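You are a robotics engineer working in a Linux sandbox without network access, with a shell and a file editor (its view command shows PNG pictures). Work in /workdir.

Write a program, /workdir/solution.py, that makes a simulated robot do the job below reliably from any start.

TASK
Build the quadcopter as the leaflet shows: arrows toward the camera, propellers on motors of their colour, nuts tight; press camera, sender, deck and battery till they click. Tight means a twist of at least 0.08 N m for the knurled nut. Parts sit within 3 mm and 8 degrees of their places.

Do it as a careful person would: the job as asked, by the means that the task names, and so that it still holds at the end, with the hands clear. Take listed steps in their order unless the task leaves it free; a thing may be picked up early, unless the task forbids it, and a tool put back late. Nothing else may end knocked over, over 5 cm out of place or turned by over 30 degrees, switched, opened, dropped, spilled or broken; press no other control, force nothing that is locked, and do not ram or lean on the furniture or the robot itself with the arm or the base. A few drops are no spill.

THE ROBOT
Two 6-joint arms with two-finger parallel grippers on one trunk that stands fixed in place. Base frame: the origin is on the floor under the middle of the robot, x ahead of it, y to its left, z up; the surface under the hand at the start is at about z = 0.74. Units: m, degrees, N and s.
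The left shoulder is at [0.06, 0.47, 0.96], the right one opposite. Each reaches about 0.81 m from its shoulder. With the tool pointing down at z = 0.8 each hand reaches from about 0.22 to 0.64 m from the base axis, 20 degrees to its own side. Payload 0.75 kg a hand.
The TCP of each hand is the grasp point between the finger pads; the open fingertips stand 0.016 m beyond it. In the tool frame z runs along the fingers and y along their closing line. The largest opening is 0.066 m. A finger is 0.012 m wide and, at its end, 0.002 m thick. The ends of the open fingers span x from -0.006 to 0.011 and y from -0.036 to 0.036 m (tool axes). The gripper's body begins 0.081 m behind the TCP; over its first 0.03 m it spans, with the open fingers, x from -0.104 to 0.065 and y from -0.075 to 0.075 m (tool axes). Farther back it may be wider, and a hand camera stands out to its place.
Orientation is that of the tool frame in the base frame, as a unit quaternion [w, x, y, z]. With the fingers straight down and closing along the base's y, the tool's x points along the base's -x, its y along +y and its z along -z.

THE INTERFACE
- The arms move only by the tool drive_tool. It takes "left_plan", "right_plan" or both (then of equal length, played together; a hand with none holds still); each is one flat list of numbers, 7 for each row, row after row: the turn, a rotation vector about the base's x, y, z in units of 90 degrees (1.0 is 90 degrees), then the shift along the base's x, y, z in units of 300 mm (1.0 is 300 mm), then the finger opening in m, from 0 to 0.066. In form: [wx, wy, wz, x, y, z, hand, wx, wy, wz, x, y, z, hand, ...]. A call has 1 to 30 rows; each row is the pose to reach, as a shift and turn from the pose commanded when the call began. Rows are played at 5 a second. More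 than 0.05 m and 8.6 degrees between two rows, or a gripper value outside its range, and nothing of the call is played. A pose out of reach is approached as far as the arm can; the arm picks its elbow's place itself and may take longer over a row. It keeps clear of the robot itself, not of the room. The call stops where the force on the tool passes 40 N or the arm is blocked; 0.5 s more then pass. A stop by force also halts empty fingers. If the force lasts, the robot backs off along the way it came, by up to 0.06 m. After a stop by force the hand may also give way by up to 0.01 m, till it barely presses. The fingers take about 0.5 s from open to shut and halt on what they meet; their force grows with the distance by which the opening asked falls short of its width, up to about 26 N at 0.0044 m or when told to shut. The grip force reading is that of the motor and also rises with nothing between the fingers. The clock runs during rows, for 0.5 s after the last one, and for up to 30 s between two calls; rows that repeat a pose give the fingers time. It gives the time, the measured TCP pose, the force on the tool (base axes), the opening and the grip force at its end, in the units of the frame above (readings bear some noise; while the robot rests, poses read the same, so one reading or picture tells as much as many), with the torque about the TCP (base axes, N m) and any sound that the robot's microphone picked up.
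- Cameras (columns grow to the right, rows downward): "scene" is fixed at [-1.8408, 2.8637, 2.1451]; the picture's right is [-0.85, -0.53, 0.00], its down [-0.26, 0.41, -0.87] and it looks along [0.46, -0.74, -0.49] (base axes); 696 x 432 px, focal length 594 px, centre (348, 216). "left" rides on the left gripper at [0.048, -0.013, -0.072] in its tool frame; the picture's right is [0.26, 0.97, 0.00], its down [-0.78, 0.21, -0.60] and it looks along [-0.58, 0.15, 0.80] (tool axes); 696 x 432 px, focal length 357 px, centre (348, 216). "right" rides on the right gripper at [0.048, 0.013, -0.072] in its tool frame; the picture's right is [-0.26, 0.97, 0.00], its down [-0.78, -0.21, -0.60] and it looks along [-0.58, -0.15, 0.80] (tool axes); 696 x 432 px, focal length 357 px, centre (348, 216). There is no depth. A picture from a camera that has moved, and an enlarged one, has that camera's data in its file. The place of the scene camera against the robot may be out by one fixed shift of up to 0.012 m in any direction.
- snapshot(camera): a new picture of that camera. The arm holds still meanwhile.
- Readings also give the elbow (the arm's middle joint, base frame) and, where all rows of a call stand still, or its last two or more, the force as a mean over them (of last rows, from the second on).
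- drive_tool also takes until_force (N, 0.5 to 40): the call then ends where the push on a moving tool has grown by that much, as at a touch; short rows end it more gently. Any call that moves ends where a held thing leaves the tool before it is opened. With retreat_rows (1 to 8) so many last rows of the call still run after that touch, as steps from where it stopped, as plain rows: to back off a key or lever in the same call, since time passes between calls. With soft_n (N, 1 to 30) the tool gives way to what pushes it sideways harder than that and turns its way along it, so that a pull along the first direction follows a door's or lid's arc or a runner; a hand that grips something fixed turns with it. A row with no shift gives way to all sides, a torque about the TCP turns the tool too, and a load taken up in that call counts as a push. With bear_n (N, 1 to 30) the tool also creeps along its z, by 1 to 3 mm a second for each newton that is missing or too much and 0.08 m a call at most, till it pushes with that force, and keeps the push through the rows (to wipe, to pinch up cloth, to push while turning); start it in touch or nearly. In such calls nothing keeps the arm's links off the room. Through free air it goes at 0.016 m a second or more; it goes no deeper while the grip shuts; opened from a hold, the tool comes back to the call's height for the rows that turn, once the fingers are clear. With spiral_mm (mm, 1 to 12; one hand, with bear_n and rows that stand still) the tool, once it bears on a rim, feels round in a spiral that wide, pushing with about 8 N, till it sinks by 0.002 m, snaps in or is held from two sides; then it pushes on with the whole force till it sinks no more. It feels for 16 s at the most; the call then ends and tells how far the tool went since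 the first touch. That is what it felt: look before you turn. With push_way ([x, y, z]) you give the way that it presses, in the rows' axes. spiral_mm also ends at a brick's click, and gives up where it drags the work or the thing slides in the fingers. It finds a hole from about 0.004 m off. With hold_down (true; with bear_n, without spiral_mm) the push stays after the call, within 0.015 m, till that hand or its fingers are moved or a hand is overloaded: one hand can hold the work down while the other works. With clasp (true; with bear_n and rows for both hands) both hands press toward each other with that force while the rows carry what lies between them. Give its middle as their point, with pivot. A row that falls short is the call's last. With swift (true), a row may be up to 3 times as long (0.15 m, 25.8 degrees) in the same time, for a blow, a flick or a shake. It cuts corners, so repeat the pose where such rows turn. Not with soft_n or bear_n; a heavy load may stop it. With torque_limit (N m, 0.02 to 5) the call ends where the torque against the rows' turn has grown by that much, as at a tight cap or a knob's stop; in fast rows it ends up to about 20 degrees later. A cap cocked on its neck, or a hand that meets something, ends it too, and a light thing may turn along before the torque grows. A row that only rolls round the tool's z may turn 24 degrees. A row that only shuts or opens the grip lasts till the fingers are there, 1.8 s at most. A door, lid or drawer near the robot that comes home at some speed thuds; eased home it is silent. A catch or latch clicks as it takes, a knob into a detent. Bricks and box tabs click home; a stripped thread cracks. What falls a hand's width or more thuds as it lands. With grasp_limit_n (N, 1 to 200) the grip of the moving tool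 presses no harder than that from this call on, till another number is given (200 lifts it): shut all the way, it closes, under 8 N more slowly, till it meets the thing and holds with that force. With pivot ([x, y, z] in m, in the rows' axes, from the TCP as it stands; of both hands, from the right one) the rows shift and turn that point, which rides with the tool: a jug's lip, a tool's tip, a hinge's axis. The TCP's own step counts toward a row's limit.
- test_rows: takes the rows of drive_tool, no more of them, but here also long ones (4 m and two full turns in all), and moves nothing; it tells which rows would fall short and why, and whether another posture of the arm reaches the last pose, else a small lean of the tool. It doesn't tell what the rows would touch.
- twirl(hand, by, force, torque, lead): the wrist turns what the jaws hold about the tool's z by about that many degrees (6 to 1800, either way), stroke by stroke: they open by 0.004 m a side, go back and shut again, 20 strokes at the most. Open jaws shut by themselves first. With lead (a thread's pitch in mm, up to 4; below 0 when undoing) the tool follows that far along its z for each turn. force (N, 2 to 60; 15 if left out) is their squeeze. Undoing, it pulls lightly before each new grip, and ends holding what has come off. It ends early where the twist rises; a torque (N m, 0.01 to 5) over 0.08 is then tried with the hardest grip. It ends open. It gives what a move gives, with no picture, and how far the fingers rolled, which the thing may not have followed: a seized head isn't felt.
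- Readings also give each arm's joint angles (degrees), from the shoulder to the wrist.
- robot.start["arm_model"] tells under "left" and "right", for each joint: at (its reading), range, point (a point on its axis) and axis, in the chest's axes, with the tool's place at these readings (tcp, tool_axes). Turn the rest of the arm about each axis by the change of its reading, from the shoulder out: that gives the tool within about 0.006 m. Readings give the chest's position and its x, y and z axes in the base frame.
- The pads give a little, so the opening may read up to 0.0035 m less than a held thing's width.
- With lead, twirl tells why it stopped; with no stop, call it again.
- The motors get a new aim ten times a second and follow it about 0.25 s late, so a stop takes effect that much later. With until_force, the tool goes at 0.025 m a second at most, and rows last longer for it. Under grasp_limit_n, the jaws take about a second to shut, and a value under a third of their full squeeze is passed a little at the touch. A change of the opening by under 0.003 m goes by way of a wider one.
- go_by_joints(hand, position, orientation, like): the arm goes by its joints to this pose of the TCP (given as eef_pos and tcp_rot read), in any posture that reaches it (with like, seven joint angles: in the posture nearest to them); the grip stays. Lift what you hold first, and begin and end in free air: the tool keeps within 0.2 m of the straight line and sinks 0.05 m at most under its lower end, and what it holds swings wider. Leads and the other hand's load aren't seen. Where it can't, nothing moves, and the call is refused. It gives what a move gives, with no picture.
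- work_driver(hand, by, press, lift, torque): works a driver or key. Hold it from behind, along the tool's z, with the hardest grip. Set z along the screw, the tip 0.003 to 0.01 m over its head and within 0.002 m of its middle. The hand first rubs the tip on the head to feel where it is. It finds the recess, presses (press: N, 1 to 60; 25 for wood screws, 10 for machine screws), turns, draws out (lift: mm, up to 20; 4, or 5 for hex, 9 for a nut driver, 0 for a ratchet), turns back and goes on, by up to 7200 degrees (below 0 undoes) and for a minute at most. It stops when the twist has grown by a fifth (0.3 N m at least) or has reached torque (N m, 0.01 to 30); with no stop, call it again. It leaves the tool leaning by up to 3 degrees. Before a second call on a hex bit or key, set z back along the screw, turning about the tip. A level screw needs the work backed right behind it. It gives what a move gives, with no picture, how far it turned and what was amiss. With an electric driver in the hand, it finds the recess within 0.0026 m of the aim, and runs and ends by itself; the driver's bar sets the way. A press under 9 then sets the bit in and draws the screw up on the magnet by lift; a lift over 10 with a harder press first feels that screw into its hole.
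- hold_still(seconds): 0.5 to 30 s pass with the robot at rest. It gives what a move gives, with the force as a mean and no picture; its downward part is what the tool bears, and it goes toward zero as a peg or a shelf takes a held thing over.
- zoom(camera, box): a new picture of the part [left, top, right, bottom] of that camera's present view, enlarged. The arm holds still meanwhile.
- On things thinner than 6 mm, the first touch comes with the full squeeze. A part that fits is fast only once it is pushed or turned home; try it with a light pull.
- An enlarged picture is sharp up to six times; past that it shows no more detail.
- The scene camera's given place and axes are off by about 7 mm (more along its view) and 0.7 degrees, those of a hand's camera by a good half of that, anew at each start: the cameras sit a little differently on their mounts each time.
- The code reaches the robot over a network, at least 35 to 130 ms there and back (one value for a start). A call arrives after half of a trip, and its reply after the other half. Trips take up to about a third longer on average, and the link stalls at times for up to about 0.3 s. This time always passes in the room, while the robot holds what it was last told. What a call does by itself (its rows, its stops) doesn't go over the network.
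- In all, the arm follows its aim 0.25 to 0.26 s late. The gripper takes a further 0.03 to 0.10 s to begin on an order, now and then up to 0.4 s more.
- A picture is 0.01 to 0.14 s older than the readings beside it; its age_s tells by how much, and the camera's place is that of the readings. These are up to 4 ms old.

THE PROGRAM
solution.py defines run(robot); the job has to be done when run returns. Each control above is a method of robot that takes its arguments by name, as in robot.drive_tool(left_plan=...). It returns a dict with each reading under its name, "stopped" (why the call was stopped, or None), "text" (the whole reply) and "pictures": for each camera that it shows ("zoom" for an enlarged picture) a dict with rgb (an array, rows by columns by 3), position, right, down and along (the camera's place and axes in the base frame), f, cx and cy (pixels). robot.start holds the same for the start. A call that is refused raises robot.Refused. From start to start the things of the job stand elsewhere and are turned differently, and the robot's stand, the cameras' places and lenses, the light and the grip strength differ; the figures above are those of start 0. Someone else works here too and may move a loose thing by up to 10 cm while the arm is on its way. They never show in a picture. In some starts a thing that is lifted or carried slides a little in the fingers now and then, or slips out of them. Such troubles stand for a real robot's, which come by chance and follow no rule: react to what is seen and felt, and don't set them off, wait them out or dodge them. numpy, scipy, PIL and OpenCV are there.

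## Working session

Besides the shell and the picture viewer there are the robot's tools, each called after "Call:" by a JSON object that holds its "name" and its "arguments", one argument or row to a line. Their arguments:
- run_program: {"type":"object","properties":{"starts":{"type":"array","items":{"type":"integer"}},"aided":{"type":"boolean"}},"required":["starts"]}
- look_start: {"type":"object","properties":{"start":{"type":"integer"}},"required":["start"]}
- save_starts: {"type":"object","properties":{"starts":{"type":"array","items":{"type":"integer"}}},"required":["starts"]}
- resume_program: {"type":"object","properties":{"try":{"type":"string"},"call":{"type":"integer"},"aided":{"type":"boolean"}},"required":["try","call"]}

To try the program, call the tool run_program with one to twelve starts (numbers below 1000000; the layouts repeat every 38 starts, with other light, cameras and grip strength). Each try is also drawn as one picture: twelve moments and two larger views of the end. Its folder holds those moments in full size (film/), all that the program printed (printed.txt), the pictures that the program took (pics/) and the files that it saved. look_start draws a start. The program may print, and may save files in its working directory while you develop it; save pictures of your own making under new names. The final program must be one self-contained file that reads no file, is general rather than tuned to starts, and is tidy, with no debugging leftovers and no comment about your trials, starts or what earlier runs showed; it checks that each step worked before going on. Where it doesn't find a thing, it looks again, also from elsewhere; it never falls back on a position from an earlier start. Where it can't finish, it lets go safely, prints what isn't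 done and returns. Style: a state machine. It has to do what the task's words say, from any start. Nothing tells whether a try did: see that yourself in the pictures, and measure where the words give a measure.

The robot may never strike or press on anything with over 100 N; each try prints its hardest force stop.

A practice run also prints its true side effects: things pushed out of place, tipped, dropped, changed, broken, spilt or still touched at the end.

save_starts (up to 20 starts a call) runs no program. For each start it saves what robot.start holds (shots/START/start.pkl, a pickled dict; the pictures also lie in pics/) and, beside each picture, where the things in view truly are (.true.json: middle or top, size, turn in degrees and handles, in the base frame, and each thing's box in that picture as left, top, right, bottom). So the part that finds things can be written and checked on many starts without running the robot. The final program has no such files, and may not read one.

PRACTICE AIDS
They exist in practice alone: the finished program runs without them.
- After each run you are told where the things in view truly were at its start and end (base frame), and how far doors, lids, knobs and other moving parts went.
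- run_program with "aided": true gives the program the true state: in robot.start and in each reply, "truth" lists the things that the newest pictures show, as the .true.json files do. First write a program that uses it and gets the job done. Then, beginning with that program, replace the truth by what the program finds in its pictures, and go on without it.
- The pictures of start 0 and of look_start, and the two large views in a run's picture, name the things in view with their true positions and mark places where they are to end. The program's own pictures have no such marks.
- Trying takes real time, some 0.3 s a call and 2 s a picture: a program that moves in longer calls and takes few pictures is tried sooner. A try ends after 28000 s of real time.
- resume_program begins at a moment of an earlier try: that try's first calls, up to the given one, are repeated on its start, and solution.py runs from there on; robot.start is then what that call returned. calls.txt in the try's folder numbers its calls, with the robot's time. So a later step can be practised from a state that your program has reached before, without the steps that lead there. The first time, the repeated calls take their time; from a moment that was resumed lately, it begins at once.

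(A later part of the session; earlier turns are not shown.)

```bash
cd /workdir; cat src/k_job.py | sed -n 330,650p
```

```text
            return State.CHOOSE
        self.move = move._replace(start_gap=gap or move.start_gap)
        return State.GRASP

    def grasp(self):
        """Goes down round the thing under the camera's eye, and shuts the fingers."""
        hand, thing, grasp = self.hand, self.move.thing, self.move.grasp
        hand.line(raised(thing.T @ grasp.T, 16), 20, opening=grasp.width + 14)
        self.views.insert(0, hand.look())
        self.must_see(thing, self.views, 5)
        if self.move.start_gap < FINGER_ROOM[0][0]:
            hand.settle(raised(thing.T @ grasp.T, 13), opening=grasp.width + self.move.start_gap)
        for _ in range(3):
            hand.settle(thing.T @ grasp.T)
            self.must_see(thing, [hand.look()], 3)
            if norm((thing.T @ grasp.T - hand.tool)[:3, 3]) < 3:
                break
        else:
            raise Trouble(f'the fingers did not get round the {thing.kind.name}')
        hold = inv(hand.tool) @ thing.T
        hand.grip(0)
        if self.move.dragged:
            return State.DRAG
        if not -4 < hand.width - grasp.width < 1.5:
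            raise Trouble(f'the fingers shut to {hand.width:.1f} mm on the {thing.kind.name}')
        hold[1, 3] = inv(grasp.T)[1, 3]
        hand.load, hand.hold, hand.held_width, hand.tries = thing, hold, grasp.width, 0
        self.room.put(thing, hand.tool @ hold)
        hand.withdraw(22)
        self.see_load(hand.look(), spread(1.5, 3, 1, 0.5))
        return State.CARRY

    def drag(self):
        hand, move = self.hand, self.move
        hand.line(move.goal @ inv(move.start) @ hand.tool, 6, free=False)
        self.room.put(move.thing, move.goal)
        hand.grip(move.grasp.width + move.goal_gap)
        hand.withdraw()
        self.lose(move.thing)
        return State.SEARCH

    def carry(self):
        hand, step = self.hand, self.move.step
        hand.travel(hand.above(self.over_goal(0), 14 + (step.kind.entry if step else 8)))
        return State.ALIGN if step else State.SET_DOWN

    def set_down(self):
        """Lowers the load step by step: it may have slid down in the fingers."""
        hand = self.hand
        self.see_load(hand.look())
        for height in (16, 10, 5, 0):
            if hand.force[2] < 8:
                hand.line(self.over_goal(height), 3 + height / 2, free=False)
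        hand.bear(2, apply(hand.tool, TIP))
        return State.RELEASE

    # ---- fitting

    def align(self):
        """Brings the part just over its pins or its pocket. If it hides the frame, peeks past it."""
        hand, frame, entry = self.hand, self.room.frame, self.move.step.kind.entry
        hand.sounds, hand.tries, self.blind = '', hand.tries + 1, 0
        view = hand.look()
        self.see_load(view)
        if self.showing(view) < ENOUGH_EDGES or not self.see(frame, [view], 12):
            aside = hand.above(shifted(hand.tool, 35 * unit(hand.tool[:3, 0] * [1, 1, 0])), 15)
            self.must_see(frame, [hand.look_from(aside)], 12)
            view = hand.look_from(hand.above(self.over_goal(0), entry + 10))
        misfit = self.misfit(view)
        if norm(misfit[:5]) > 6 or -misfit[5] > entry + 24:
            hand.line(self.over_goal(entry + 10), 10)
            self.misfit(hand.look())
        if hand.load.kind is NUT:
            return State.FEEL
        hand.line(self.over_goal(entry + 2), 8)
        return State.INSERT

    def feel(self):
        """Stands a nut off centre on the top of its shaft, which tells how far from the camera it is."""
        hand, top = self.hand, SHAFT_TOP - NUT_LOOSE
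        aside = 4 * hand.tool[:3, 1]
        hand.settle(shifted(self.over_goal(top + 5), aside))
        self.misfit(hand.look())
        hand.line(shifted(self.over_goal(top - 2), aside), 3, free=False)
        for push in (4, 4.5, 5, 6):
            hand.bear(push, hand.load.T[:3, 3])
            if hand.force[2] > 3.8:
                break
        view = hand.look()
        too_low, sight = top + self.misfit(view)[5], hand.load.middle - view.eye
        if abs(too_low) < 4.5:
            hand.hold = inv(hand.tool) @ shifted(hand.load.T, sight / sight[2] * too_low)
        hand.line(shifted(self.over_goal(top + 4), aside), 4)
        hand.line(self.over_goal(top + 3), 4)
        return State.INSERT

    def insert(self):
        """Bears lightly and slides by what the camera shows till the part sinks and comes to rest.
        Where it stands on a pin or a wall, taps all round that place."""
        hand, kind = self.hand, self.move.step.kind
        stuck, push, lowest = 0, 3.5, np.inf
        for _ in range(32):
            misfit = self.misfit(hand.look())
            height, off, touches = -misfit[5], norm(misfit[3:5]), hand.force[2] > 3.8
            sinks, lowest = height < lowest - 0.9, min(height, lowest)
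            stuck = 0 if sinks else stuck + touches
            push = np.clip(push + 0.4 * max(4.5 - hand.force[2], -2) * (touches or not sinks), 2.5, 8)
            home = height < (kind.slides if stuck > 1 else 1.9 if touches else 0.4) and off < 2.2
            if kind is NUT:
                home &= height < 0.9 + 0.2 * stuck
            if home or self.clicked():
                return State.PRESS if kind.clicks else State.RELEASE
            if off > 6 or norm(misfit[:2]) > 9 or stuck > 5 or height < -4:
                break
            slide = np.r_[misfit[2] * (kind.period > 0), (1 if touches else 0.7) * misfit[3:5]]
            threaded = 4 < height < kind.entry - 4.5
            if threaded and sinks and kind not in PROPELLERS.values():
                hand.line(raised(hand.tool, max(-0.5 - height, -18)), 5, free=False)
            elif touches and not sinks:
                radius = (0.7, 1.2, 0.5, 1.6, 0.9)[stuck - 1]
                ring = [np.r_[0, radius * rz(60 * k + 30 * stuck)[:2, 0]] for k in range(6)]
                hand.tap(push, hand.load.T[:3, 3], slide + np.array(ring + [np.zeros(3)]))
            else:
                hand.bear(push + threaded, hand.load.T[:3, 3], slide)
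        raise Trouble(f'the {kind.name} does not go in')

    def press(self):
        """Presses ever harder till the part clicks."""
        hand, forces = self.hand, [27, 21, 15, 10, 6]
        while not self.clicked():
            if not forces:
                return State.PULL
            hand.bear(forces.pop(), hand.load.T[:3, 3], rows=2)
        return State.RELEASE

    def pull(self):
        """Where no click was heard, the part is fast if it lifts the frame."""
        if not self.lifts_frame(unseen=True):
            raise Trouble(f'the {self.move.step.kind.name} does not click')
        self.finished(self.move.step)
        return State.RELEASE

    def release(self):
        hand, move = self.hand, self.move
        self.room.put(move.thing, self.over_goal(0) @ hand.hold)
        if self.clicked():
            print(f'The {move.thing.kind.name}', 'holds against a pull.' if move.step.done else 'has clicked.')
            self.fitted(move.thing, move.step)
        hand.load, hand.sounds = None, ''
        hand.bear(1, apply(hand.tool, TIP))
        hand.grip(move.grasp.width + min(move.goal_gap, 8))
        hand.withdraw(35)
        return State.INSPECT

    def inspect(self):
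        """Looks whether the thing has stayed where it was put."""
        thing, step = self.move.thing, self.move.step
        self.hand.grip(OPEN)
        view = self.see_assembly(5) if step else self.hand.look()
        if thing.seat is None:
            self.must_see(thing, [view], 5)
            if step and not self.adopt(thing, view):
                raise Trouble(f'the {thing.kind.name} does not sit in its place')
        return State.CHOOSE

    def straighten(self):
        """Swings a propeller back toward its place, with one blade loose between the fingers."""
        blade = self.crooked_blade()
        self.swung.append(blade)
        move = self.planner.straightening(blade)
        if not move:
            return State.CHOOSE
        hand, grasp = self.use(move.hand), move.grasp
        hand.travel(hand.above(blade.T @ grasp.T, 25), OPEN)
        self.see_assembly(10)
        hand.line(raised(blade.T @ grasp.T, 12), 8, opening=grasp.width + move.start_gap)
        hand.settle(blade.T @ grasp.T)
        self.see_assembly(4)
        hand.grip(grasp.width + 1.5)
        for _ in range(3):
            self.room.mount(blade, blade.seat @ pose(R=rz(np.clip(-yaw_of(blade.seat), -SWING / 3, SWING / 3))))
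            hand.settle(blade.T @ grasp.T, 3)
        hand.grip(grasp.width + move.goal_gap)
        hand.withdraw(35)
        hand.grip(OPEN)
        self.see_assembly(5)
        for step in self.steps:
            step.done &= step.kind is not NUT or norm((step.seat - blade.seat)[:2, 3]) > 1
        return State.CHOOSE

    # ---- screwing

    def on_nut(self, nut, aside=0.0):
        """The tool's pose at the start of a stroke, with the nut so far from the wrist's axis."""
        T = pose(nut.T[:3, 3] + (TIP[2] + 4) * UP, ry(180))
        return T @ pose(R=rz(-STROKE / 2 - self.hand.joints_for(T)[5])) @ pose(-aside * rz(35)[:, 0])

    def take_nut(self, nut, aside):
        hand = self.hand
        hand.roll(-STROKE / 2, 30)
        self.must_see(self.room.frame, [hand.look()], 4)
        if norm((self.on_nut(nut, aside) - hand.tool)[:3, 3] * [1, 1, 0.5]) > 1.1:
            hand.settle(self.on_nut(nut, aside))

    def turn_nut(self, nut, angle, **options):
        hand, start = self.hand, self.hand.q[5]
        hand.roll(hand.aim[5] + angle, 0, **options)
        if not 12 < hand.width < 18:
            raise Trouble('the fingers lost the nut')
        nut.seat = raised(nut.seat, max(THREAD * (start - hand.q[5]) / 360, NUT_TIGHT - nut.seat[2, 3]))

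    def screw(self):
        """Runs a nut down in long strokes till it is nearly on the propeller."""
        step = self.loose_nut()
        nut, hand = step.part, self.use(self.nearest_hand(step.part.middle))
        hand.travel(hand.above(self.on_nut(nut), 25), OPEN)
        if not self.see(nut, [self.see_assembly(10)], 5):
            step.part = None
            self.lose(nut)
            raise Trouble('the nut has come off')
        if self.crooked_blade():
            return State.STRAIGHTEN
        self.room.mount(nut, nut.seat)
        hand.line(self.on_nut(nut), 6, opening=30)
        for _ in range(8):
            left = 360 * (nut.seat[2, 3] - NUT_TIGHT - 0.3) / THREAD
            if left < 30 or hand.stopped:
                break
            self.take_nut(nut, 0)
            self.turn_nut(nut, min(left, STROKE), torque_limit=0.06)
        return State.TIGHTEN

    def tighten(self):
        """Turns on by small steps, with the nut well within the pads, till the wrist feels it is tight."""
        hand, step = self.hand, self.loose_nut()
        for spare in (0.04, 0.03, 0.015, 0):
            self.take_nut(step.part, 2)
            twists = [0]
            for _ in range(13):
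                self.turn_nut(step.part, 7)
                twists.append(hand.twist())
                twist = np.mean(twists[-2:]) - WRIST_FRICTION
                if twist > TIGHT + spare:
                    print(f'A nut is tight at {twist:.2f} N m.')
                    step.seat = step.part.seat = pose([*step.seat[:2, 3], NUT_TIGHT])
                    self.finished(step)
                    hand.grip(30)
                    hand.withdraw(35)
                    return State.CHOOSE
        raise Trouble('the nut does not get tight')

    # ---- ending

    def recover(self):
        """Gets the working hand back into free air."""
        if self.hand.load and self.clicked():
            return State.RELEASE
        for hand in self.hands:
            if hand.dropped:
                self.lose(hand.load)
                hand.load = None
        hand, step = self.hand, self.move and self.move.step
        if not hand.load:
            hand.grip(hand.width + 8)
        elif step and (np.abs(self.over_goal(0) - hand.tool)[:3, 3] < [5, 5, step.kind.entry]).all():
            return State.BACK_OUT
        if hand.pressed or hand.clearances([hand.tool], hand.obstacles())[0] < 12:
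            hand.withdraw(15)
        return State.CHOOSE

    def back_out(self):
        """Draws back a part that went in only some way, unless it sticks and lifts the frame."""
        self.moves += 1
        if not self.lifts_frame(unseen=False):
            return State.RECOVER
        self.hand.tries += 1
        return State.INSERT if self.hand.tries < 4 else State.RELEASE

    def check(self):
        """Looks the propellers and nuts over from both sides."""
        frame, views = self.room.frame, []
        for hand in self.hands:
            views += [hand.look_from(T) for T in self.use(hand).viewpoints(frame.middle, 230, 2)]
        verdicts = {step: [] for step in self.steps if step.seat[2, 3] >= MOTOR_TOP and not step.kind.clicks}
        for view in views:
            if self.see(frame, [view], 8):
                self.see_blades(view)
                for step, verdict in verdicts.items():
                    if self.see(step.part, [view], 3):
                        verdict.append(self.sits(step.part, step.seat, view))
        if self.crooked_blade():
            return State.CHOOSE
        for step, verdict in verdicts.items():
            step.done = any(verdict) or not verdict
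        self.moves = MOST_MOVES
        return State.FINISH

    def finish(self):
        """Sets down what is still held and takes the hands away."""
        for hand in self.hands:
            if hand.load:
                self.hand, self.move = hand, self.planner.dropping(hand.load)
                if self.move and self.moves < MOST_MOVES + 5:
                    self.take_over()
                    self.carry()
                hand.let_go()
        for hand in self.hands:
            hand.park()
        return State.DONE


def run(robot):
    Job(robot).run()
```

```bash
cd /workdir; cat src/i_plan.py; cat runs/032_start201/printed.txt; ls runs/032_start201/pics | grep png | tail -42 | tr '\n' ' '
```

```text
# ---------------------------------------------------------------------------- planning

REGRASP, FRAME_MOVE, EASY_REACH, SWING = 4.0, 8.0, 572.0, 30.0
FINGER_ROOM = ((13, 3, 0.0), (8, 1, 1.5), (5, 0, 5.0), (3, 0, 9.0))

Move = namedtuple('Move', 'cost thing hand grasp start start_gap goal goal_gap index dragged step',
                  defaults=(False, None))


class Planner:
    """Chooses the next pick and place.

    A leaning tool, tight room, each regrasp and a tool pose that has failed before add cost.
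    """

    def __init__(self, room, hands):
        self.room, self.hands, self.failures = room, hands, []

    @staticmethod
    def finger_room(tools, width, heights):
        """For each tool pose, the cost of the room round it and how far the fingers may open."""
        cost, gap = np.full(len(tools), np.inf), np.zeros(len(tools))
        for extra, margin, price in FINGER_ROOM:
            tips, fingers, body = gripper_points(width + 2 * margin + 2, width + extra)
            for which in np.array_split(np.flatnonzero(np.isinf(cost)), 1 + len(tools) // 500):
                for points, aside, over in ((tips, 0, -1.8), (fingers, 2, margin), (body, 7, margin)):
                    which = which[heights.clearance(apply_all(tools[which], points), margin + aside) > over]
                cost[which], gap[which] = price, extra
        return cost, gap

    def ways(self, symmetries, grasps, poses, heights, care=1.0):
        """Cost, finger gap and best symmetry of each grasp, for each pose of a part and each hand."""
        tools = poses[:, None, None] @ symmetries[:, None] @ np.array([g.T for g in grasps])
        widths = np.broadcast_to([g.width for g in grasps], tools.shape[:3])
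        tilt, roll = np.degrees(np.arccos(np.clip([-tools[..., 2, 2], tools[..., 2, 1]], -1, 1)))
        level = (tilt < 63) & (np.abs(roll - 90) < 40)
        cost, gap = np.full((2, *tilt.shape), np.inf), np.zeros(tilt.shape)
        for own, hand in zip(cost, self.hands):
            q = hand.joints_for(tools[level])
            strain = 0.002 * np.abs(q[:, 5]) + 3 * ramp(q[:, 2], 46, 24) ** 2 + ramp(np.abs(q[:, 5]), 155, 169)
            reached = hand.reaches(tools[level]) & hand.reaches(raised(tools[level], 50))
            own[level] = np.where(reached, strain, np.inf)
        for width in {g.width for g in grasps}:
            which = np.isfinite(cost).any(0) & (widths == width)
            price, gap[which] = self.finger_room(tools[which], width, heights)
            cost[:, which] += price
        cost += care * (tilt / 20) ** 2 + ((roll - 90) / 15) ** 2 + [g.cost / 2 for g in grasps]
        for T in self.failures:
            cost += 6 * (np.linalg.norm((tools - T) * [30, 30, 30, 1], axis=(3, 4)) < 25)
        best = cost.argmin(2)
        gap = gap[np.arange(len(poses))[:, None], best, np.arange(len(grasps))]
        return np.array([cost.min(2), gap, best]).transpose(0, 2, 1, 3)

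    def ease(self, kind, poses, heights):
        """The cost of the best grasp on a part, for each of some poses."""
        return self.ways(kind.symmetries, kind.grasps, poses, heights)[0].min((1, 2), initial=np.inf)

    def spots(self, part, heights, rests=()):
        """Free places to set a part down, upright or as it lies: between the hands and near it."""
        kind, side = part.kind, np.sign(part.T[1, 3])
        grid = np.array([(x, y, 0.0) for x in range(250, 600, 14) for y in range(-448, 449, 14)])
        grid[:, 2] = self.room.floor(grid)
        between = np.max([np.linalg.norm(grid - SHOULDER[hand], axis=1) for hand in HANDS], 0)
        near = np.linalg.norm(grid - [380, 250 * side, TABLE], axis=1)
        rests = rests or [R for R in kind.rests if R[2, 2] > 0.9 or R is kind.rest(part.T)]
        poses = []
        for R in [R for rest in rests for R in kind.turns(rest, 30)]:
            middle = R @ kind.shape.middle * [1, 1, 0] + (kind.shape.corners @ R[2]).min() * UP
            points = kind.shape.points @ R.T - middle
            if 0.1 < R[2, 2] < 0.5:
                points = points - points[:, 2:] * R[:, 2]
            points = grid[:, None] + points
            free = (heights.under(points, 10) <= grid[:, 2:]).all(1)
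            free &= on_map(self.room.bare, points - [15, 0, 0]).all(1)
            for distance, count in ((between, 6), (near, 3)):
                left = free.copy()
                for _ in range(count):
                    if left.any():
                        point = grid[left][distance[left].argmin()]
                        left &= np.linalg.norm(grid - point, axis=1) > 30
                        poses.append(pose(point - middle, R))
        return np.array(poses).reshape(-1, 4, 4)

    def transfer(self, thing, goals, heights, extra=0.0, care=1.0, grasps=()):
        """The first move of the cheapest way to bring a thing to one of the goals, or None."""
        symmetries = thing.kind.symmetries
        holder = [hand for hand in self.hands if hand.load is thing]
        grasps = (grasps or thing.kind.grasps) + [
            Grasp(inv(raised(hand.hold, 2.5)), hand.held_width, 0) for hand in holder]
        start = self.ways(symmetries, grasps, thing.T[None], heights)[:, 0]
        for hand in holder:
            start[0] = np.inf
            start[:, self.hands.index(hand), -1] = 0
        if np.isinf(start[0]).all():
            return None
        ends, extra = self.ways(symmetries, grasps, goals, heights, care), extra + np.zeros(len(goals))
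        if (start[0] + ends[0]).min(initial=np.inf) > REGRASP + 1 and thing is not self.room.frame:
            spots = self.spots(thing, heights)
            stops = self.ways(symmetries, grasps, spots, heights)
            onward = (ends[0] + extra[:, None, None]).min(0, initial=np.inf)
            for _ in range(2):
                rest = (stops[0] + onward).min((1, 2)) + REGRASP
                onward = np.minimum(onward, (stops[0] + rest[:, None, None]).min(0, initial=np.inf))
            goals, ends, extra = np.r_[goals, spots], np.hstack([ends, stops]), np.r_[extra, rest]
        total = start[0] + ends[0] + extra[:, None, None]
        if not np.isfinite(total).any():
            return None
        index, hand, grasp = np.unravel_index(total.argmin(), total.shape)
        (_, start_gap, first), (_, goal_gap, last) = start[:, hand, grasp], ends[:, index, hand, grasp]
        first, last = symmetries[[int(first), int(last)]]
        return Move(total.min(), thing, self.hands[hand], grasps[grasp]._replace(T=last @ grasps[grasp].T),
                    thing.T @ first @ inv(last), start_gap, goals[index], goal_gap, index)

    def mounting(self, steps, without=()):
        """The cheapest move toward one of some steps of the same kind, or None.
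        A part in a hand comes first, then one that has been left at a seat."""
        room, kind = self.room, steps[0].kind
        steps = [step for step in steps if kind is not NUT or any(
            hand.reaches(raised(room.frame.T @ step.seat @ grasp_pose(yaw, 0, 4), 15), 42)
            for hand in self.hands for yaw in (0, 180))]
        goals = np.array([room.frame.T @ step.seat for step in steps]).reshape(-1, 4, 4)
        takes = {part: np.array([Thing(kind.shape, goal).distance(part.middle) < 4.5 for goal in goals])
                 for part in room.loose() if part not in without}
        parts = [part for part in takes if part.kind is kind and steps]
        parts = ([hand.load for hand in self.hands if hand.load in parts]
                 or [part for part in parts if takes[part].any()] or parts)
        moves = [self.transfer(part, goals, room.heights([part, *without]),
                               np.where(sum(takes.values()) > takes[part], np.inf, 0), care=3) for part in parts]
        move = min(filter(None, moves), key=lambda move: move.cost, default=None)
        return move._replace(step=steps[move.index]) if move and move.index < len(steps) else move

    def straightening(self, blade):
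        """A move that swings a mounted propeller back toward its place, or None."""
        room, angle = self.room, np.clip(-yaw_of(blade.seat), -SWING, SWING)
        lane = np.array([blade.T @ pose(R=rz(angle * part)) for part in (0, 0.5, 1)])
        cost, gap, _ = self.ways(np.eye(4)[None], BLADE_HOLDS, lane, room.heights([blade]))
        total = cost.sum(0)
        hand, hold = np.unravel_index(total.argmin(), total.shape)
        move = Move(total.min(), blade, self.hands[hand], BLADE_HOLDS[hold], blade.T,
                    gap[0, hand, hold], lane[2], gap[2, hand, hold], 0, True)
        return move if np.isfinite(move.cost) else None

    def clearing(self, part, keep_free=()):
        """A move that takes a loose part to a free spot where it can be picked up again, or None."""
        others = [thing for thing in self.room.things() if thing is not part]
        later = Heights(self.room.ground, others + list(keep_free))
        spots = self.spots(part, later)
        distance = np.linalg.norm(spots[:, :2, 3] - part.T[:2, 3], axis=1)
        extra = distance / 100 + 9 * (distance < 50) * bool(keep_free)
        return self.transfer(part, spots, self.room.heights([part]),
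                             extra + self.ease(part.kind, spots, later).clip(0, 20))

    def righting(self, part):
        """A move toward turning a part that lies upside down or on its side on to an end, or None."""
        kind, heights, rest = part.kind, self.room.heights([part]), part.kind.rest(part.T)
        if not kind.ends or any(rest[2] @ R[2] > 0.9 for R in (np.eye(3), *kind.ends)):
            return None
        return self.transfer(part, self.spots(part, heights, kind.ends), heights,
                             grasps=kind.turnovers(rest))

    def sparing(self, steps):
        """A move that takes away a loose part that the propellers would shut in, or None."""
        room = self.room
        blades = [Thing(step.kind.shape, room.frame.T @ step.seat) for step in steps
                  if {step.kind, steps[0].kind} <= set(PROPELLERS.values())]
        for part in room.loose():
            if any(norm(blade.middle - part.middle) < 110 + part.shape.radius for blade in blades):
                now = room.heights([part])
                costs = [self.ease(part.kind, part.T[None], h)[0] for h in (now, Heights(now.cells, blades))]
                move = costs[1] > costs[0] + REGRASP and self.clearing(part, blades)
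                if move:
                    return move
        return None

    def unblocking(self, steps):
        """A move that takes away the neighbour that is in the way of the next step, or None."""
        for part in self.room.loose(steps[0].kind):
            for other in self.room.loose():
                gap = min(norm(other.middle - near.middle) - near.shape.radius for near in (part, self.room.frame))
                if other is not part and gap < 60 + other.shape.radius and self.mounting(steps, [other]):
                    move = self.clearing(other, [part])
                    if move:
                        return move
        return None

    def effort(self, places, steps):
        """A rough cost of the coming steps and of the table's near edge, for each place of the frame."""
        edge = self.room.from_edge(apply_all(places, FEET)).min(1)
        total = 4 * ramp(edge, 45, 15) + 12 * (edge < 12)
        for order, step in enumerate(steps):
            costs, reaches = [], []
            for hand in HANDS:
                out = ((places @ step.seat)[:, :3, 3] - SHOULDER[hand]) * [1, 1, 0]
                reaches.append(np.linalg.norm(out, axis=1) - EASY_REACH)
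                along = [np.abs((unit(out) * (places[:, :3, :3] @ rz(yaw)[:, 0])).sum(1))
                         for hold in step.kind.holds
                         for yaw in range(hold[0], hold[0] + 180, step.kind.period or 15)]
                sine = reaches[-1] / (215 * np.max(along, 0) + 1)
                far = [norm((part.middle - SHOULDER[hand])[:2]) > 640
                       for part in self.room.loose(step.kind)] or [0]
                costs.append(2 * (np.degrees(np.arcsin(sine.clip(0, 1))) / 20) ** 2
                             + 5 * np.mean(far) + 0.3 * ramp(reaches[-1], -40, 0))
            unturnable = 12 * (step.kind is NUT) * (np.min(reaches, 0) > 0)
            total += 0.9 ** order * np.minimum(np.min(costs, 0) + unturnable, 14)
        return total

    def frame_places(self):
        """The places where the frame could stand if no loose part were in the way."""
        room, frame = self.room, self.room.frame
        points = room.points_of(frame)
        points = points[np.abs(points[:, :2]).max(1) > 75][::2]
        fixed, places = Heights(room.ground, room.trays), []
        grid = np.array([pose([x, y, TABLE]) for x in range(300, 561, 10) for y in range(-300, 301, 12)])
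        for yaw in range(0, 360, 10):
            row = grid @ pose(R=rz(yaw))
            row = row[on_map(room.bare, apply_all(row, FEET) - [24, 0, 0]).all(1)]
            places.append(row[fixed.clearance(apply_all(row, points), 9) > -1])
        return np.concatenate(places)

    def blocking(self, thing, places):
        """Which loose parts are in the way of a thing, for each of some places."""
        shadow = Heights(0 * self.room.ground, self.room.with_riders(thing))
        back, loose = thing.T @ np.linalg.inv(places), self.room.loose()
        blocked = np.zeros((len(places), len(loose)), bool)
        for column, part in zip(blocked.T, loose):
            if part is not thing:
                column[:] = shadow.under(apply_all(back @ part.T, part.shape.points), 12).max(1) > TABLE
        return blocked

    def making_room(self, move, places):
        """The move itself if these places are free for its thing, else one that clears them."""
        thing = move.thing
        parts = itertools.compress(self.room.loose(), self.blocking(thing, places).any(0))
        ghosts = [Thing(rider.shape, shifted(place @ inv(thing.T) @ rider.T, [7 * i, 7 * j, 0]))
                  for place in places for rider in self.room.with_riders(thing) for i, j in CORNERS]
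        moves = [self.clearing(part, ghosts) for part in parts] + [move]
        return moves[0] if all(moves) else None

    def relocating(self, steps, ready, needed):
        """A move toward a place of the frame that is better, or one that works at all, or None."""
        room, frame, here = self.room, self.room.frame, self.room.frame.T
        places = self.frame_places()
        blocked = self.blocking(frame, places)
        in_hand = any(hand.load is frame for hand in self.hands)
        extra = (self.effort(places, steps) + (1000 if in_hand else 5) * blocked.sum(1)
                 + np.linalg.norm((places - here) @ np.diag([40, 0, 0, 1]), axis=(1, 2)) / 200)
        limit = np.inf if needed else self.effort(here[None], steps)[0] - FRAME_MOVE
        for _ in range(6):
            best = np.argsort(extra)[:400]
            best = best[extra[best] < limit]
            move = self.transfer(frame, places[best], room.heights(room.assembly()), extra[best])
            if not move or move.cost > limit:
                return self.dragging(frame) if len(best) and not move and not in_hand else None
            place = places[best[move.index]]
            in_the_way = list(itertools.compress(room.loose(), blocked[best[move.index]]))
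            room.put(frame, place)
            works = (not ready or any(part.kind is ready[0].kind for part in in_the_way)
                     or self.mounting(ready, in_the_way))
            room.put(frame, here)
            move = works and self.making_room(move, place[None])
            if move:
                return move
            extra[np.linalg.norm((places - place) @ [100, 0, 0, 1], axis=1) < 35] = np.inf
        return None

    def dragging(self, thing):
        """A move that slides a thing that no hand can lift toward the robot, and tips it if it
        stands on edge, or None."""
        room, kind, fixed = self.room, thing.kind, self.room.trays
        heights, plain = room.heights(room.with_riders(thing)), np.eye(4)[None]
        if np.isfinite(self.ease(kind, thing.T[None], heights)[0]):
            return None
        fixed = Heights(room.ground, fixed if thing is room.frame else fixed + room.assembly())
        tip = np.r_[38 * unit(np.cross(thing.T[:3, 2], UP)), 0, 0, 0] * (kind.slant(thing.T) > 40)
        lanes = [np.array([nudged(thing.T, part * (tip + np.r_[0, 0, 0, length * rz(angle)[:, 0]]))
                           for part in (0.3, 0.6, 1)])
                 for angle in range(105, 256, 15) for length in (25, 45, 70)]
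        lanes = [lane for lane in lanes
                 if fixed.clearance(apply_all(lane, room.points_of(thing)), 3).min() > -3 - 3 * tip.any()]
        tugs = kind.tugs(thing.T)
        costs = self.ways(plain, tugs, thing.T[None], heights)[0, 0].min(0)
        tugs, moves = [tugs[i] for i in np.argsort(costs)[:60]], []
        for index, lane in enumerate(lanes):
            cost, gap, _ = self.ways(plain, tugs, np.r_[thing.T[None], lane], heights)
            total = (cost[0] + cost[1:].max(0) + 5 * self.blocking(thing, lane).any(0).sum()
                     + min(self.ease(kind, lane[2:], fixed)[0], 20 - norm(lane[2] - thing.T) / 20))
            hand, tug = np.unravel_index(total.argmin(), total.shape)
            if np.isfinite(total.min()):
                moves.append(Move(total.min(), thing, self.hands[hand], tugs[tug], thing.T,
                                  gap[0, hand, tug], lane[2], gap[3, hand, tug], index, True))
        move = min(moves, key=lambda move: move.cost, default=None)
        return move and self.making_room(move, lanes[move.index])

    def dropping(self, load):
        """A move that frees the hand, or None."""
        return self.relocating([], [], True) if load is self.room.frame else self.clearing(load)

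    def plan(self, steps):
        """The next move for the steps that are still to do, or None."""
        kind = steps[0].kind
        ready = [step for step in steps if step.kind is kind and not step.part]
        for hand in self.hands:
            if hand.load is self.room.frame:
                return self.relocating(steps, [], True)
            if hand.load:
                worth_trying = hand.load.kind is kind and hand.tries < 2
                return worth_trying and self.mounting(ready) or self.clearing(hand.load)

        def for_any_part(way):
            return next(filter(None, map(way, self.room.loose(kind))), None)

        return (self.relocating(steps, ready, False) or self.sparing(steps) or self.mounting(ready)
                or for_any_part(self.righting) or self.unblocking(ready) or for_any_part(self.dragging)
                or self.relocating(steps, ready, True))
APPROACH: the camera is not where it was
The camera has clicked.
The sender has clicked.
The deck has clicked.
GRASP: the nut is not where it was
A nut is tight at 0.13 N m.
A nut is tight at 0.14 N m.
A nut is tight at 0.14 N m.
There is no way to fit the nut as things lie.
APPROACH: the nut is not where it was
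APPROACH: the nut is not where it was
GRASP: the fingers shut to 0.0 mm on the nut
There is no way to fit the nut as things lie.
Not done: nut, battery
829_right.png 831_right.png 833_right.png 837_right.png 840_right.png 842_right.png 845_right.png 848_right.png 851_right.png 854_right.png 856_right.png 858_right.png 860_right.png 862_right.png 867_right.png 869_right.png 872_right.png 877_right.png 885_right.png 891_right.png 896_right.png 903_right.png 908_right.png 915_right.png 928_right.png 930_right.png 934_right.png 937_right.png 939_right.png 943_right.png 947_right.png 950_right.png 952_right.png 954_right.png 959_right.png 963_left.png 966_left.png 972_left.png 977_left.png 984_left.png 989_left.png 998_left.png 
```

```bash
cd /workdir/runs/032_start201; ls pics | grep png | sed 's/.png//' | sort -n | awk -F_ '$1>880{printf "%s%s ",$1,substr($2,1,1)}'; echo; wc -l calls.txt; tail -5 calls.txt | cut -c1-200; cat ../../dev/mont.py
```

```text
885r 891r 896r 903r 908r 915r 928r 930r 934r 937r 939r 943r 947r 950r 952r 954r 959r 963l 966l 972l 977l 984l 989l 998l 1006l 1011l 1029r 1031r 1033r 1036r 1040r 1042r 1045r 1048r 1051r 1053r 1055r 1057r 1059r 1061r 1066r 1068r 1071r 1077r 1083r 1092r 1100r 1107r 1113r 1121r 1138r 1140r 1142r 1144r 1147l 1149l 1151l 1153l 1155l 1157l 1159l 1161l 1163l 1165l 1167l 1170r 1172r 1174r 1176r 1178r 1180r 1182r 1184r 1186r 1188r 1190r 1193r 1195r 1199r 1202r 1204r 1214r 1216r 1219r 1221r 1223r 1225r 1228l 1230l 1232l 1234l 1236l 1238l 1240l 1242l 1244l 1246l 1248l 1251r 1254r 1256r 1258r 1260r 1262r 1264r 1266r 1268r 1270r 1272r 1274r 1277r 1279r 1281r 1283r 1286l 1288l 1290l 1292l 1294l 1296l 1298l 1300l 1302l 1304l 1306l 1309r 1311r 1313r 1315r 1317r 1319r 1321r 1324r 1326r 1328r 1330r 1332r 1334r 1338r 1342r 1347r 1349r 1351r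 1353r 
1293 calls.txt
1289 1578.5 s drive_tool
1290 1578.6 s snapshot
1291 1582.4 s drive_tool
1292 1582.5 s snapshot
1293 1588.5 s drive_tool
import sys,cv2,numpy as np
# mont.py out cols scale rot files...
out,cols,sc,rot=sys.argv[1],int(sys.argv[2]),float(sys.argv[3]),int(sys.argv[4])
ims=[]
for f in sys.argv[5:]:
    im=cv2.imread(f)
    if rot: im=im[::-1,::-1].copy()
    im=cv2.resize(im,(int(696*sc),int(432*sc)),interpolation=cv2.INTER_AREA)
    cv2.putText(im,f.split('/')[-1][:-4],(2,12),0,0.4,(255,255,0),1)
    ims.append(im)
while len(ims)%cols: ims.append(ims[0]*0)
cv2.imwrite(out,np.vstack([np.hstack(ims[i:i+cols]) for i in range(0,len(ims),cols)]))
```

```bash
cd /workdir/runs/032_start201/pics; python ../../../dev/mont.py /tmp/m.png 4 0.55 0 1138_right.png 1140_right.png 1142_right.png 1144_right.png 1193_right.png 1195_right.png 1199_right.png 1202_right.png 1204_right.png 1214_right.png 1216_right.png 1219_right.png 1221_right.png 1274_right.png 1277_right.png 1279_right.png 1334_right.png 1338_right.png 1342_right.png 1347_right.png
```

```text
(no output)
```

View /tmp/m.png

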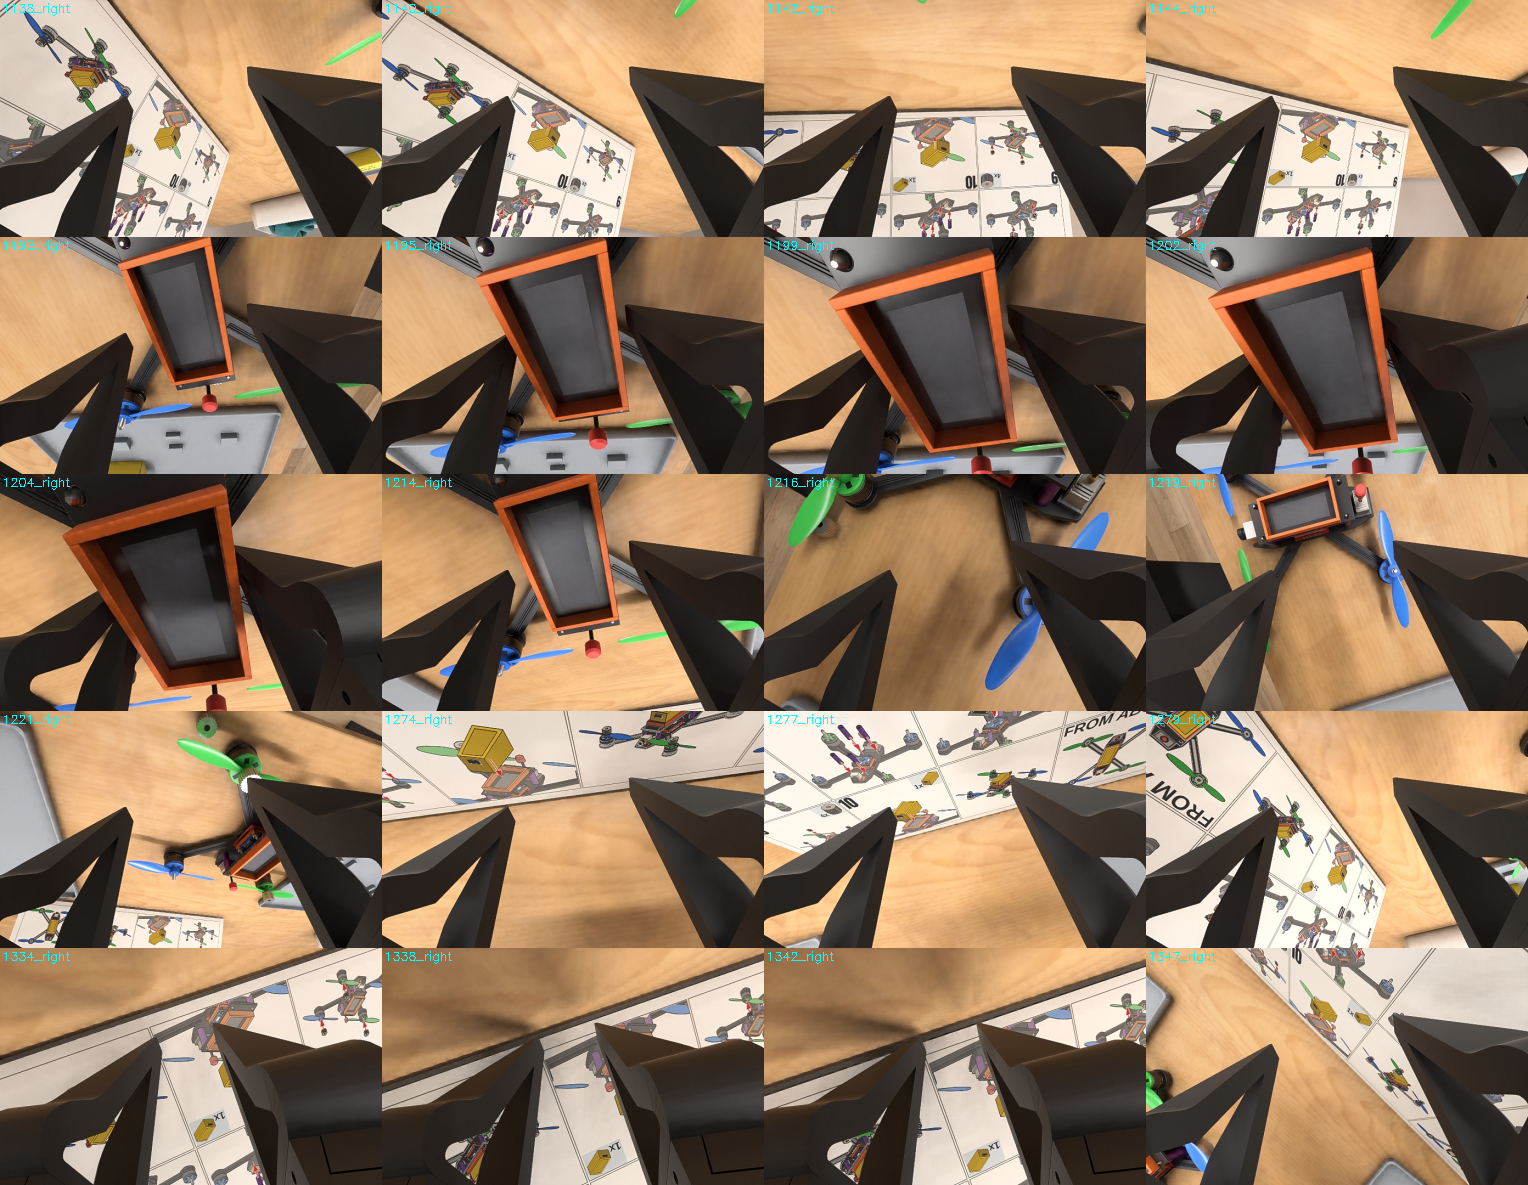

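```bash
cd /workdir
cat runs/032_start201/pics/1170_right.json; cat src/e_arm.py; cat src/g_calib.py; cat src/j_hand.py; grep -n "def \|^[A-Z_]* =" src/a_geom.py
```

```text
{"position": [0.2993, -0.4537, 1.0621], "right": [0.8456, 0.4415, -0.2998], "down": [0.5332, -0.7243, 0.4371], "along": [-0.0242, -0.5294, -0.848], "f": 357.0, "cx": 348.0, "cy": 216.0, "age_s": 0.055}# ---------------------------------------------------------------------------- one arm

COMPLIANCE = np.array([0.12, 0.141, 0.107, 0.7, 0.45, 0.7])


class Trouble(Exception):
    """Something didn't go as planned."""


class Arm:
    """Drives one arm by its joints, against their sag, friction and zero offsets."""

    def __init__(self, robot, hand):
        self.robot, self.hand = robot, hand
        self.offsets, self.mount, self.gain = np.zeros(6), nominal_mount(hand), np.ones(3)
        self.bias = np.zeros(6)
        self.opening, self.sounds, self.aim_known = OPEN, '', False
        self.read(robot.start)
        self.aim = self.q.copy()

    def read(self, reply):
        hand = self.hand
        q = np.array(reply[hand + '_joint angles'])[[0, 1, 3, 4, 5, 6]] * JOINT_SIGN[hand]
        place = forward(hand, q)[:3, 3]
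        J = jacobian(hand, q, place)[3:]
        miss = 1e3 * np.array(reply[hand + '_eef_pos']) - place
        self.q = q + J.T @ np.linalg.solve(J @ J.T + 12 * np.eye(3), miss)
        self.width = 1e3 * reply[hand + '_width']
        self.force = np.array(reply[hand + '_contact_force'])
        self.torque = np.array(reply[hand + '_wrist_torque'])
        self.stopped = reply['stopped'] or ''
        self.sounds += str(reply.get('heard') or '')

    @property
    def tool(self):
        return forward(self.hand, self.q + self.offsets)

    @property
    def pressed(self):
        """Whether the force is more than the joints' friction, which shows most along a stretched arm."""
        return norm(self.force * [0.6, 0.6, 1]) > 10

    def joints_for(self, T):
        return inverse(self.hand, T) - self.offsets

    def reaches(self, T, bend=24.0):
        """Whether a pose, or each of a stack, is within reach with room to spare."""
        q = self.joints_for(T)
        return ((q > JOINT_LOW) & (q < JOINT_HIGH)).all(-1) & (q[..., 2] > bend)

    def aim_for(self, q, step):
        """The aim that brings the joints to q by this step."""
        sag, band = slack(self.hand, q)
        return q - sag - self.bias + band * np.clip(step / [0.1, 0.15, 0.4, 0.2, 0.2, 0.4], -1, 1)

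    def play(self, aims, openings=None, **options):
        """Plays joint aims as rows; False if the call was stopped."""
        openings = [self.opening] * len(aims) if openings is None else openings
        for first in range(0, len(aims), 30):
            start, rows = forward(self.hand, self.aim), []
            for aim, opening in list(zip(aims, openings))[first:first + 30]:
                step = difference(forward(self.hand, aim), start)
                rows += [*step[:3] / 90, *step[3:] / 300, min(opening, OPEN) / 1e3]
                self.aim, self.opening = aim, opening
            self.read(self.robot.drive_tool(**{self.hand + '_plan': [float(v) for v in rows]},
                                            **options))
            if self.stopped:
                self.aim, self.aim_known = self.aim_for(self.q, np.zeros(6)), False
                return False
        return True

    def steps(self, a, b, least=1):
        """Aims from a to b, each within one row's reach of the last."""
        for count in itertools.count(least):
            aims = np.linspace(a, b, count + 1)
            poses = [forward(self.hand, aim) for aim in aims]
            gaps = np.array([difference(*pair) for pair in zip(poses, poses[1:])]).reshape(-1, 2, 3)
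            if (np.linalg.norm(gaps, axis=2) < [8.2, 47]).all() and np.abs(b - a).max() < 20 * count:
                return list(aims[1:])

    def follow(self, poses, pace=40.0, opening=None, free=True):
        """Goes through tool poses at pace mm a row. A free move also teaches the joints' bias."""
        aims, last = [self.aim], self.q
        for q in self.joints_for(np.array(poses)):
            if not (np.abs(q) < 174).all():
                raise Trouble('a pose is out of reach')
            shift = norm(forward(self.hand, q)[:3, 3] - forward(self.hand, last)[:3, 3])
            aims += self.steps(aims[-1], self.aim_for(q, q - last), 1 + int(shift / pace))
            last = q
        if not self.play(aims[1:], None if opening is None else [opening] * len(aims)):
            raise Trouble(self.stopped)
        if norm(poses[-1][:3, 3] - self.tool[:3, 3]) > 9 and self.pressed:
            raise Trouble('something is in the way of the hand')
        if free and self.force[2] < 6:
            self.bias = self.bias + (0.3 if shift < 30 else 0.1) * np.clip(self.q - last, -0.6, 0.6)

    def line(self, T, pace=40.0, **options):
        """Goes straight to a pose, more slowly near the shoulder, where the arm is stiff."""
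        pace *= min(1, norm((T[:3, 3] - SHOULDER[self.hand])[:2]) / 420) ** 2
        start = self.tool
        way = difference(T, start)
        count = 1 + int(norm(way[3:]) / 25)
        self.follow([nudged(start, way * (k + 1) / count) for k in range(count)], pace, **options)

    def settle(self, T, pace=8.0, **options):
        """Goes straight to a pose and corrects what is left."""
        for _ in range(3):
            self.line(T, pace, **options)
            if self.force[2] > 7.5 or not 0.9 < norm(difference(T, self.tool)[3:]) < 8:
                break

    def roll(self, angle, opening, **options):
        """Sets the fingers, then turns the last joint to an angle. The others are eased lest they creep."""
        if opening != self.opening:
            eased = np.r_[self.aim_for(self.q, np.zeros(6))[:5], self.aim[5]]
            self.play([eased, eased], [self.opening, opening])
        aims = np.linspace(self.aim, [*self.aim[:5], angle], 2 + int(abs(angle - self.aim[5]) / 23))
        self.play(list(aims[1:]), **options)

    def twist(self):
        """The torque against a rising last joint."""
        return -self.torque @ self.tool[:3, 2]

    def bearing(self, force, point, slide, before=np.zeros(3)):
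        """The aim that presses a point straight down from here, while the wrist alone turns it
        by slide[0] degrees and shifts it by slide[1:], coming from the slide before."""
        J = jacobian(self.hand, self.q + self.offsets, point)
        wrist = np.linalg.solve(J[2:5, 3:].T @ J[2:5, 3:] + 0.03 * np.eye(3), J[2:5, 3:].T)
        aim = self.aim_for(self.q + np.r_[0, 0, 0, wrist @ slide],
                           np.r_[0, 0.15 * force, 0, wrist @ (slide - before)])
        return aim - force * np.degrees(J[5]) / 1e3 * COMPLIANCE

    def bear(self, force, point, slide=np.zeros(3), rows=1):
        if not self.play(self.steps(self.aim, self.bearing(force, point, slide), rows)):
            raise Trouble(self.stopped)

    def tap(self, force, point, slides):
        """Eases a point, slides it and presses it down again, once for each slide."""
        aims = [self.bearing(push, point, slide, before)
                for before, slide in zip([np.zeros(3), *slides], slides)
                for push in (-0.4, -0.4, force, force)]
        if not self.play(aims):
            raise Trouble(self.stopped)

    def jump(self, T):
        """Goes to a pose in free air by the robot's own joint move, which also resets the aim."""
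        q = self.joints_for(T)
        self.bias = np.zeros(6)
        aim = self.aim_for(q, q - self.q)
        T = forward(self.hand, aim)
        turned = np.roll(Rotation.from_matrix(T[:3, :3]).as_quat(), 1)
        self.read(self.robot.go_by_joints(hand=self.hand, position=(T[:3, 3] / 1e3).tolist(),
                                          orientation=turned.tolist()))
        self.aim, self.aim_known = aim, not self.stopped

    def look(self):
        reply = self.robot.snapshot(camera=self.hand)
        self.sounds += str(reply.get('heard') or '')
        view = View(reply['pictures'][self.hand], self.gain, self.mount, self.tool,
                    Shape(finger_solids(self.width, 0.8)))
        view.arm, view.q = self, self.q
        return view

    def placed(self, view):
        """Puts an earlier view where it was taken, by what is now known of the arm."""
        view.mount = self.mount
        view.move(forward(self.hand, view.q + self.offsets))
        return view

    def grip(self, opening):
        self.play([self.aim], [opening])
# ---------------------------------------------------------------------------- calibration

class Calibration:
    """Finds the joints' zero offsets that make all sightings of the frame agree."""

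    STIFFNESS = np.r_[np.tile([1.0, 1, 1, 2.5, 2.5, 2.5], 2) ** -2, np.full(3, 1e-6)]

    def __init__(self, arms):
        self.arms, self.sightings, self.place, self.trusts = arms, [], None, []

    def add(self, view, fit):
        if self.place is None:
            self.place = on_table(fit.T)
        weight = np.linalg.cholesky(np.linalg.inv(4 * fit.cov + spread(0.15, 0.15, 0.35, 0.35))).T
        self.sightings.append((view.arm, view.q, inv(view.tool) @ fit.T, weight))
        for tolerance in (1e3, 1e3, 30, 10, 5, 5):
            self.improve(tolerance)

    def improve(self, tolerance):
        """One robust least-squares step on the offsets and the frame's place."""
        H, self.trusts = np.diag(self.STIFFNESS), []
        pull = -self.STIFFNESS * np.r_[self.arms[0].offsets, self.arms[1].offsets, 0, 0, 0]
        for arm, q, seen, weight in self.sightings:
            T, first = forward(arm.hand, q + arm.offsets) @ seen, 6 * self.arms.index(arm)
            J = np.zeros((6, 15))
            J[:, first:first + 6] = jacobian(arm.hand, q + arm.offsets, T[:3, 3])
            J[2:5, 12:] = -np.eye(3)
            J, miss = weight @ J, weight @ difference(self.place, T)
            self.trusts.append(1 / (1 + miss @ miss / tolerance ** 2))
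            H, pull = H + self.trusts[-1] * J.T @ J, pull + self.trusts[-1] * J.T @ miss
        step = np.linalg.solve(H, pull)
        for arm, change in zip(self.arms, step[:12].reshape(2, 6)):
            arm.offsets = arm.offsets + change
        self.place = nudged(self.place, np.r_[0, 0, step[12:], 0])
# ---------------------------------------------------------------------------- a hand in the room

class Hand(Arm):
    """An arm that finds its way through the room and knows what it holds, and how."""

    def __init__(self, robot, hand, room):
        super().__init__(robot, hand)
        self.room, self.load, self.hold, self.held_width = room, None, None, 0.0
        self.tries = 0
        self.rest = pose([300, 470 * SIDE[hand], 1020], ry(180))

    @property
    def dropped(self):
        return self.load is not None and (
            'left the tool' in self.stopped or self.width < 0.6 * self.held_width)

    def play(self, aims, openings=None, **options):
        done = super().play(aims, openings, **options)
        if self.load:
            self.room.put(self.load, self.tool @ self.hold)
        if self.dropped:
            raise Trouble(f'the {self.load.kind.name} slipped out of the fingers')
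        return done

    def clearances(self, tools, heights, margin=10):
        """How far the gripper and its load stay above everything, at each of some poses."""
        width = round(self.width) if self.load else OPEN
        points = np.concatenate(gripper_points(width, width))[::2]
        if self.load:
            points = np.r_[points, apply(self.hold, self.room.points_of(self.load))]
        return heights.clearance(apply_all(np.array(tools), points), margin)

    def obstacles(self):
        return self.room.heights(self.room.with_riders(self.load) if self.load else ())

    def within_reach(self, T, inward=0.0):
        """A pose drawn toward the shoulder by so much, or as far as it takes to reach it."""
        toward = unit((SHOULDER[self.hand] - T[:3, 3]) * [1, 1, 0])
        poses = np.array([shifted(T, toward * (inward + more)) for more in range(0, 90, 3)])
        return poses[(self.joints_for(poses)[:, 2] > 22).argmax()]

    def above(self, T, least):
        """The lowest free pose that is at least so high over T."""
        poses = [raised(T, least + more) for more in range(0, 80, 5)]
        free = self.clearances(poses, self.obstacles(), 6) > 7
        return self.within_reach(poses[free.argmax()])

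    def travel(self, T, opening=None):
        """Goes to a pose in free air by the lowest way that clears everything."""
        if not self.aim_known:
            self.jump(self.within_reach(raised(self.tool, 15)))
        heights, ends, best = self.obstacles(), (self.tool, T), (-np.inf, [T])
        first, last = np.minimum(self.clearances(ends, heights) - 3, 16)
        low = min(end[2, 3] for end in ends)
        for lift, inward in sorted(itertools.product(range(0, 300, 12), (0, 50, 130)), key=sum):
            turns = [self.within_reach(raised(end, max(0, low + lift - end[2, 3])), inward) for end in ends]
            q = self.joints_for(np.array([ends[0], *turns, T]))
            if not np.isfinite(q).all():
                continue
            spare = min(self.clearances([forward(self.hand, between + self.offsets) for between in
                                         np.linspace(a, b, 3 + int(norm((b - a) * [2, 2, 2, 1, 1, 0.5]) / 4))],
                                        heights).min() - wanted
                        for a, b, wanted in zip(q, q[1:], (first, 16, last)))
            if spare > best[0]:
                best = spare, [way for way, end in zip(turns, ends) if norm(way - end) > 3] + [T]
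            if spare >= 0:
                break
        self.follow(best[1], 15 if self.load is self.room.frame else 40, opening, free=False)

    def withdraw(self, height=45.0):
        self.line(self.above(self.tool, height), 12, free=self.load is not self.room.frame)

    def let_go(self):
        """Lowers the load on to whatever is under it and leaves it there."""
        with contextlib.suppress(Trouble):
            self.line(raised(self.tool, -self.clearances([self.tool], self.obstacles(), 0)[0]), 6, free=False)
        self.load = None
        self.grip(self.width + 8)
        self.withdraw()

    def park(self):
        if norm(self.tool - self.rest) > 25:
            self.travel(self.rest, None if self.load else OPEN)

    def viewpoints(self, point, distance, count):
        """Free poses that show a point from different sides and with different rolls of the wrist."""
        angles = np.array(list(itertools.product(range(-180, 180, 10), range(-35, 41, 5))))
        sight = self.mount[:3, 3] + distance * unit([-0.54, 0.14 * SIDE[self.hand], 0.83])
        poses = np.array([pose(point, rz(yaw) @ ry(180 - pitch)) for yaw, pitch in angles]) @ pose(-sight)
        good = self.reaches(poses) & (self.clearances(poses, self.obstacles(), 20) > 40)
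        good &= poses[:, 0, 3] - 100 * poses[:, 0, 2] > 240
        rolls = self.joints_for(poses)[:, 5]
        for k, roll in enumerate(np.linspace(-125, 125, count) * (1 if self.q[5] < 0 else -1)):
            if good.any():
                misfit = np.abs(rolls - roll) + 1.5 * np.abs(angles[:, 1] - (-30, 10)[k % 2])
                best = np.where(good, misfit, np.inf).argmin()
                good &= np.abs(angles - angles[best]).sum(1) > 20
                yield poses[best]

    def look_from(self, T):
        self.travel(T, None if self.load else OPEN)
        return self.look()
21:TABLE = 740.0
22:UP = np.array([0.0, 0.0, 1.0])
25:def unit(v):
30:def norm(v):
34:def turn(vector):
39:def turn_vector(R):
43:def rx(angle):
47:def ry(angle):
51:def rz(angle):
55:def pose(p=(0, 0, 0), R=None):
63:def inv(T):
67:def apply(T, points):
71:def apply_all(poses, points):
75:def raised(T, height):
79:def shifted(T, shift):
83:def nudged(T, step):
88:def difference(A, B):
93:def yaw_of(T):
97:def tilt_of(T):
101:def on_table(T):
105:def wrapped(angle):
109:def swing(a, b):
116:def spread(tilt, yaw, side, height):
123:HANDS = ('left', 'right')
124:SIDE = {'left': 1.0, 'right': -1.0}
125:SHOULDER = {'left': np.array([60.0, 470.0, 960.0]), 'right': np.array([60.0, -470.0, 960.0])}
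126:JOINT_SIGN = {'left': np.array([-1.0, 1, 1, -1, 1, -1]), 'right': np.ones(6)}
127:JOINT_LOW = np.array([-169.0, -98, 20, -80, 20, -169])
128:JOINT_HIGH = np.array([169.0, 68.3, 172, 80, 120, 169])
129:JOINT_AXES = np.eye(3)[[2, 1, 1, 2, 1, 2]]
130:LINKS = np.array([[0, 0, 0], [59.5, 0, 300], [0, 0, 200], [0, 0, 100], [0, 0, 104.7], [0, 0, 95]])
133:def link_poses(hand, q):
143:def forward(hand, q):
147:def inverse(hand, T):
169:def nominal_mount(hand):
174:def jacobian(hand, q, point):
181:def slack(hand, q):
```

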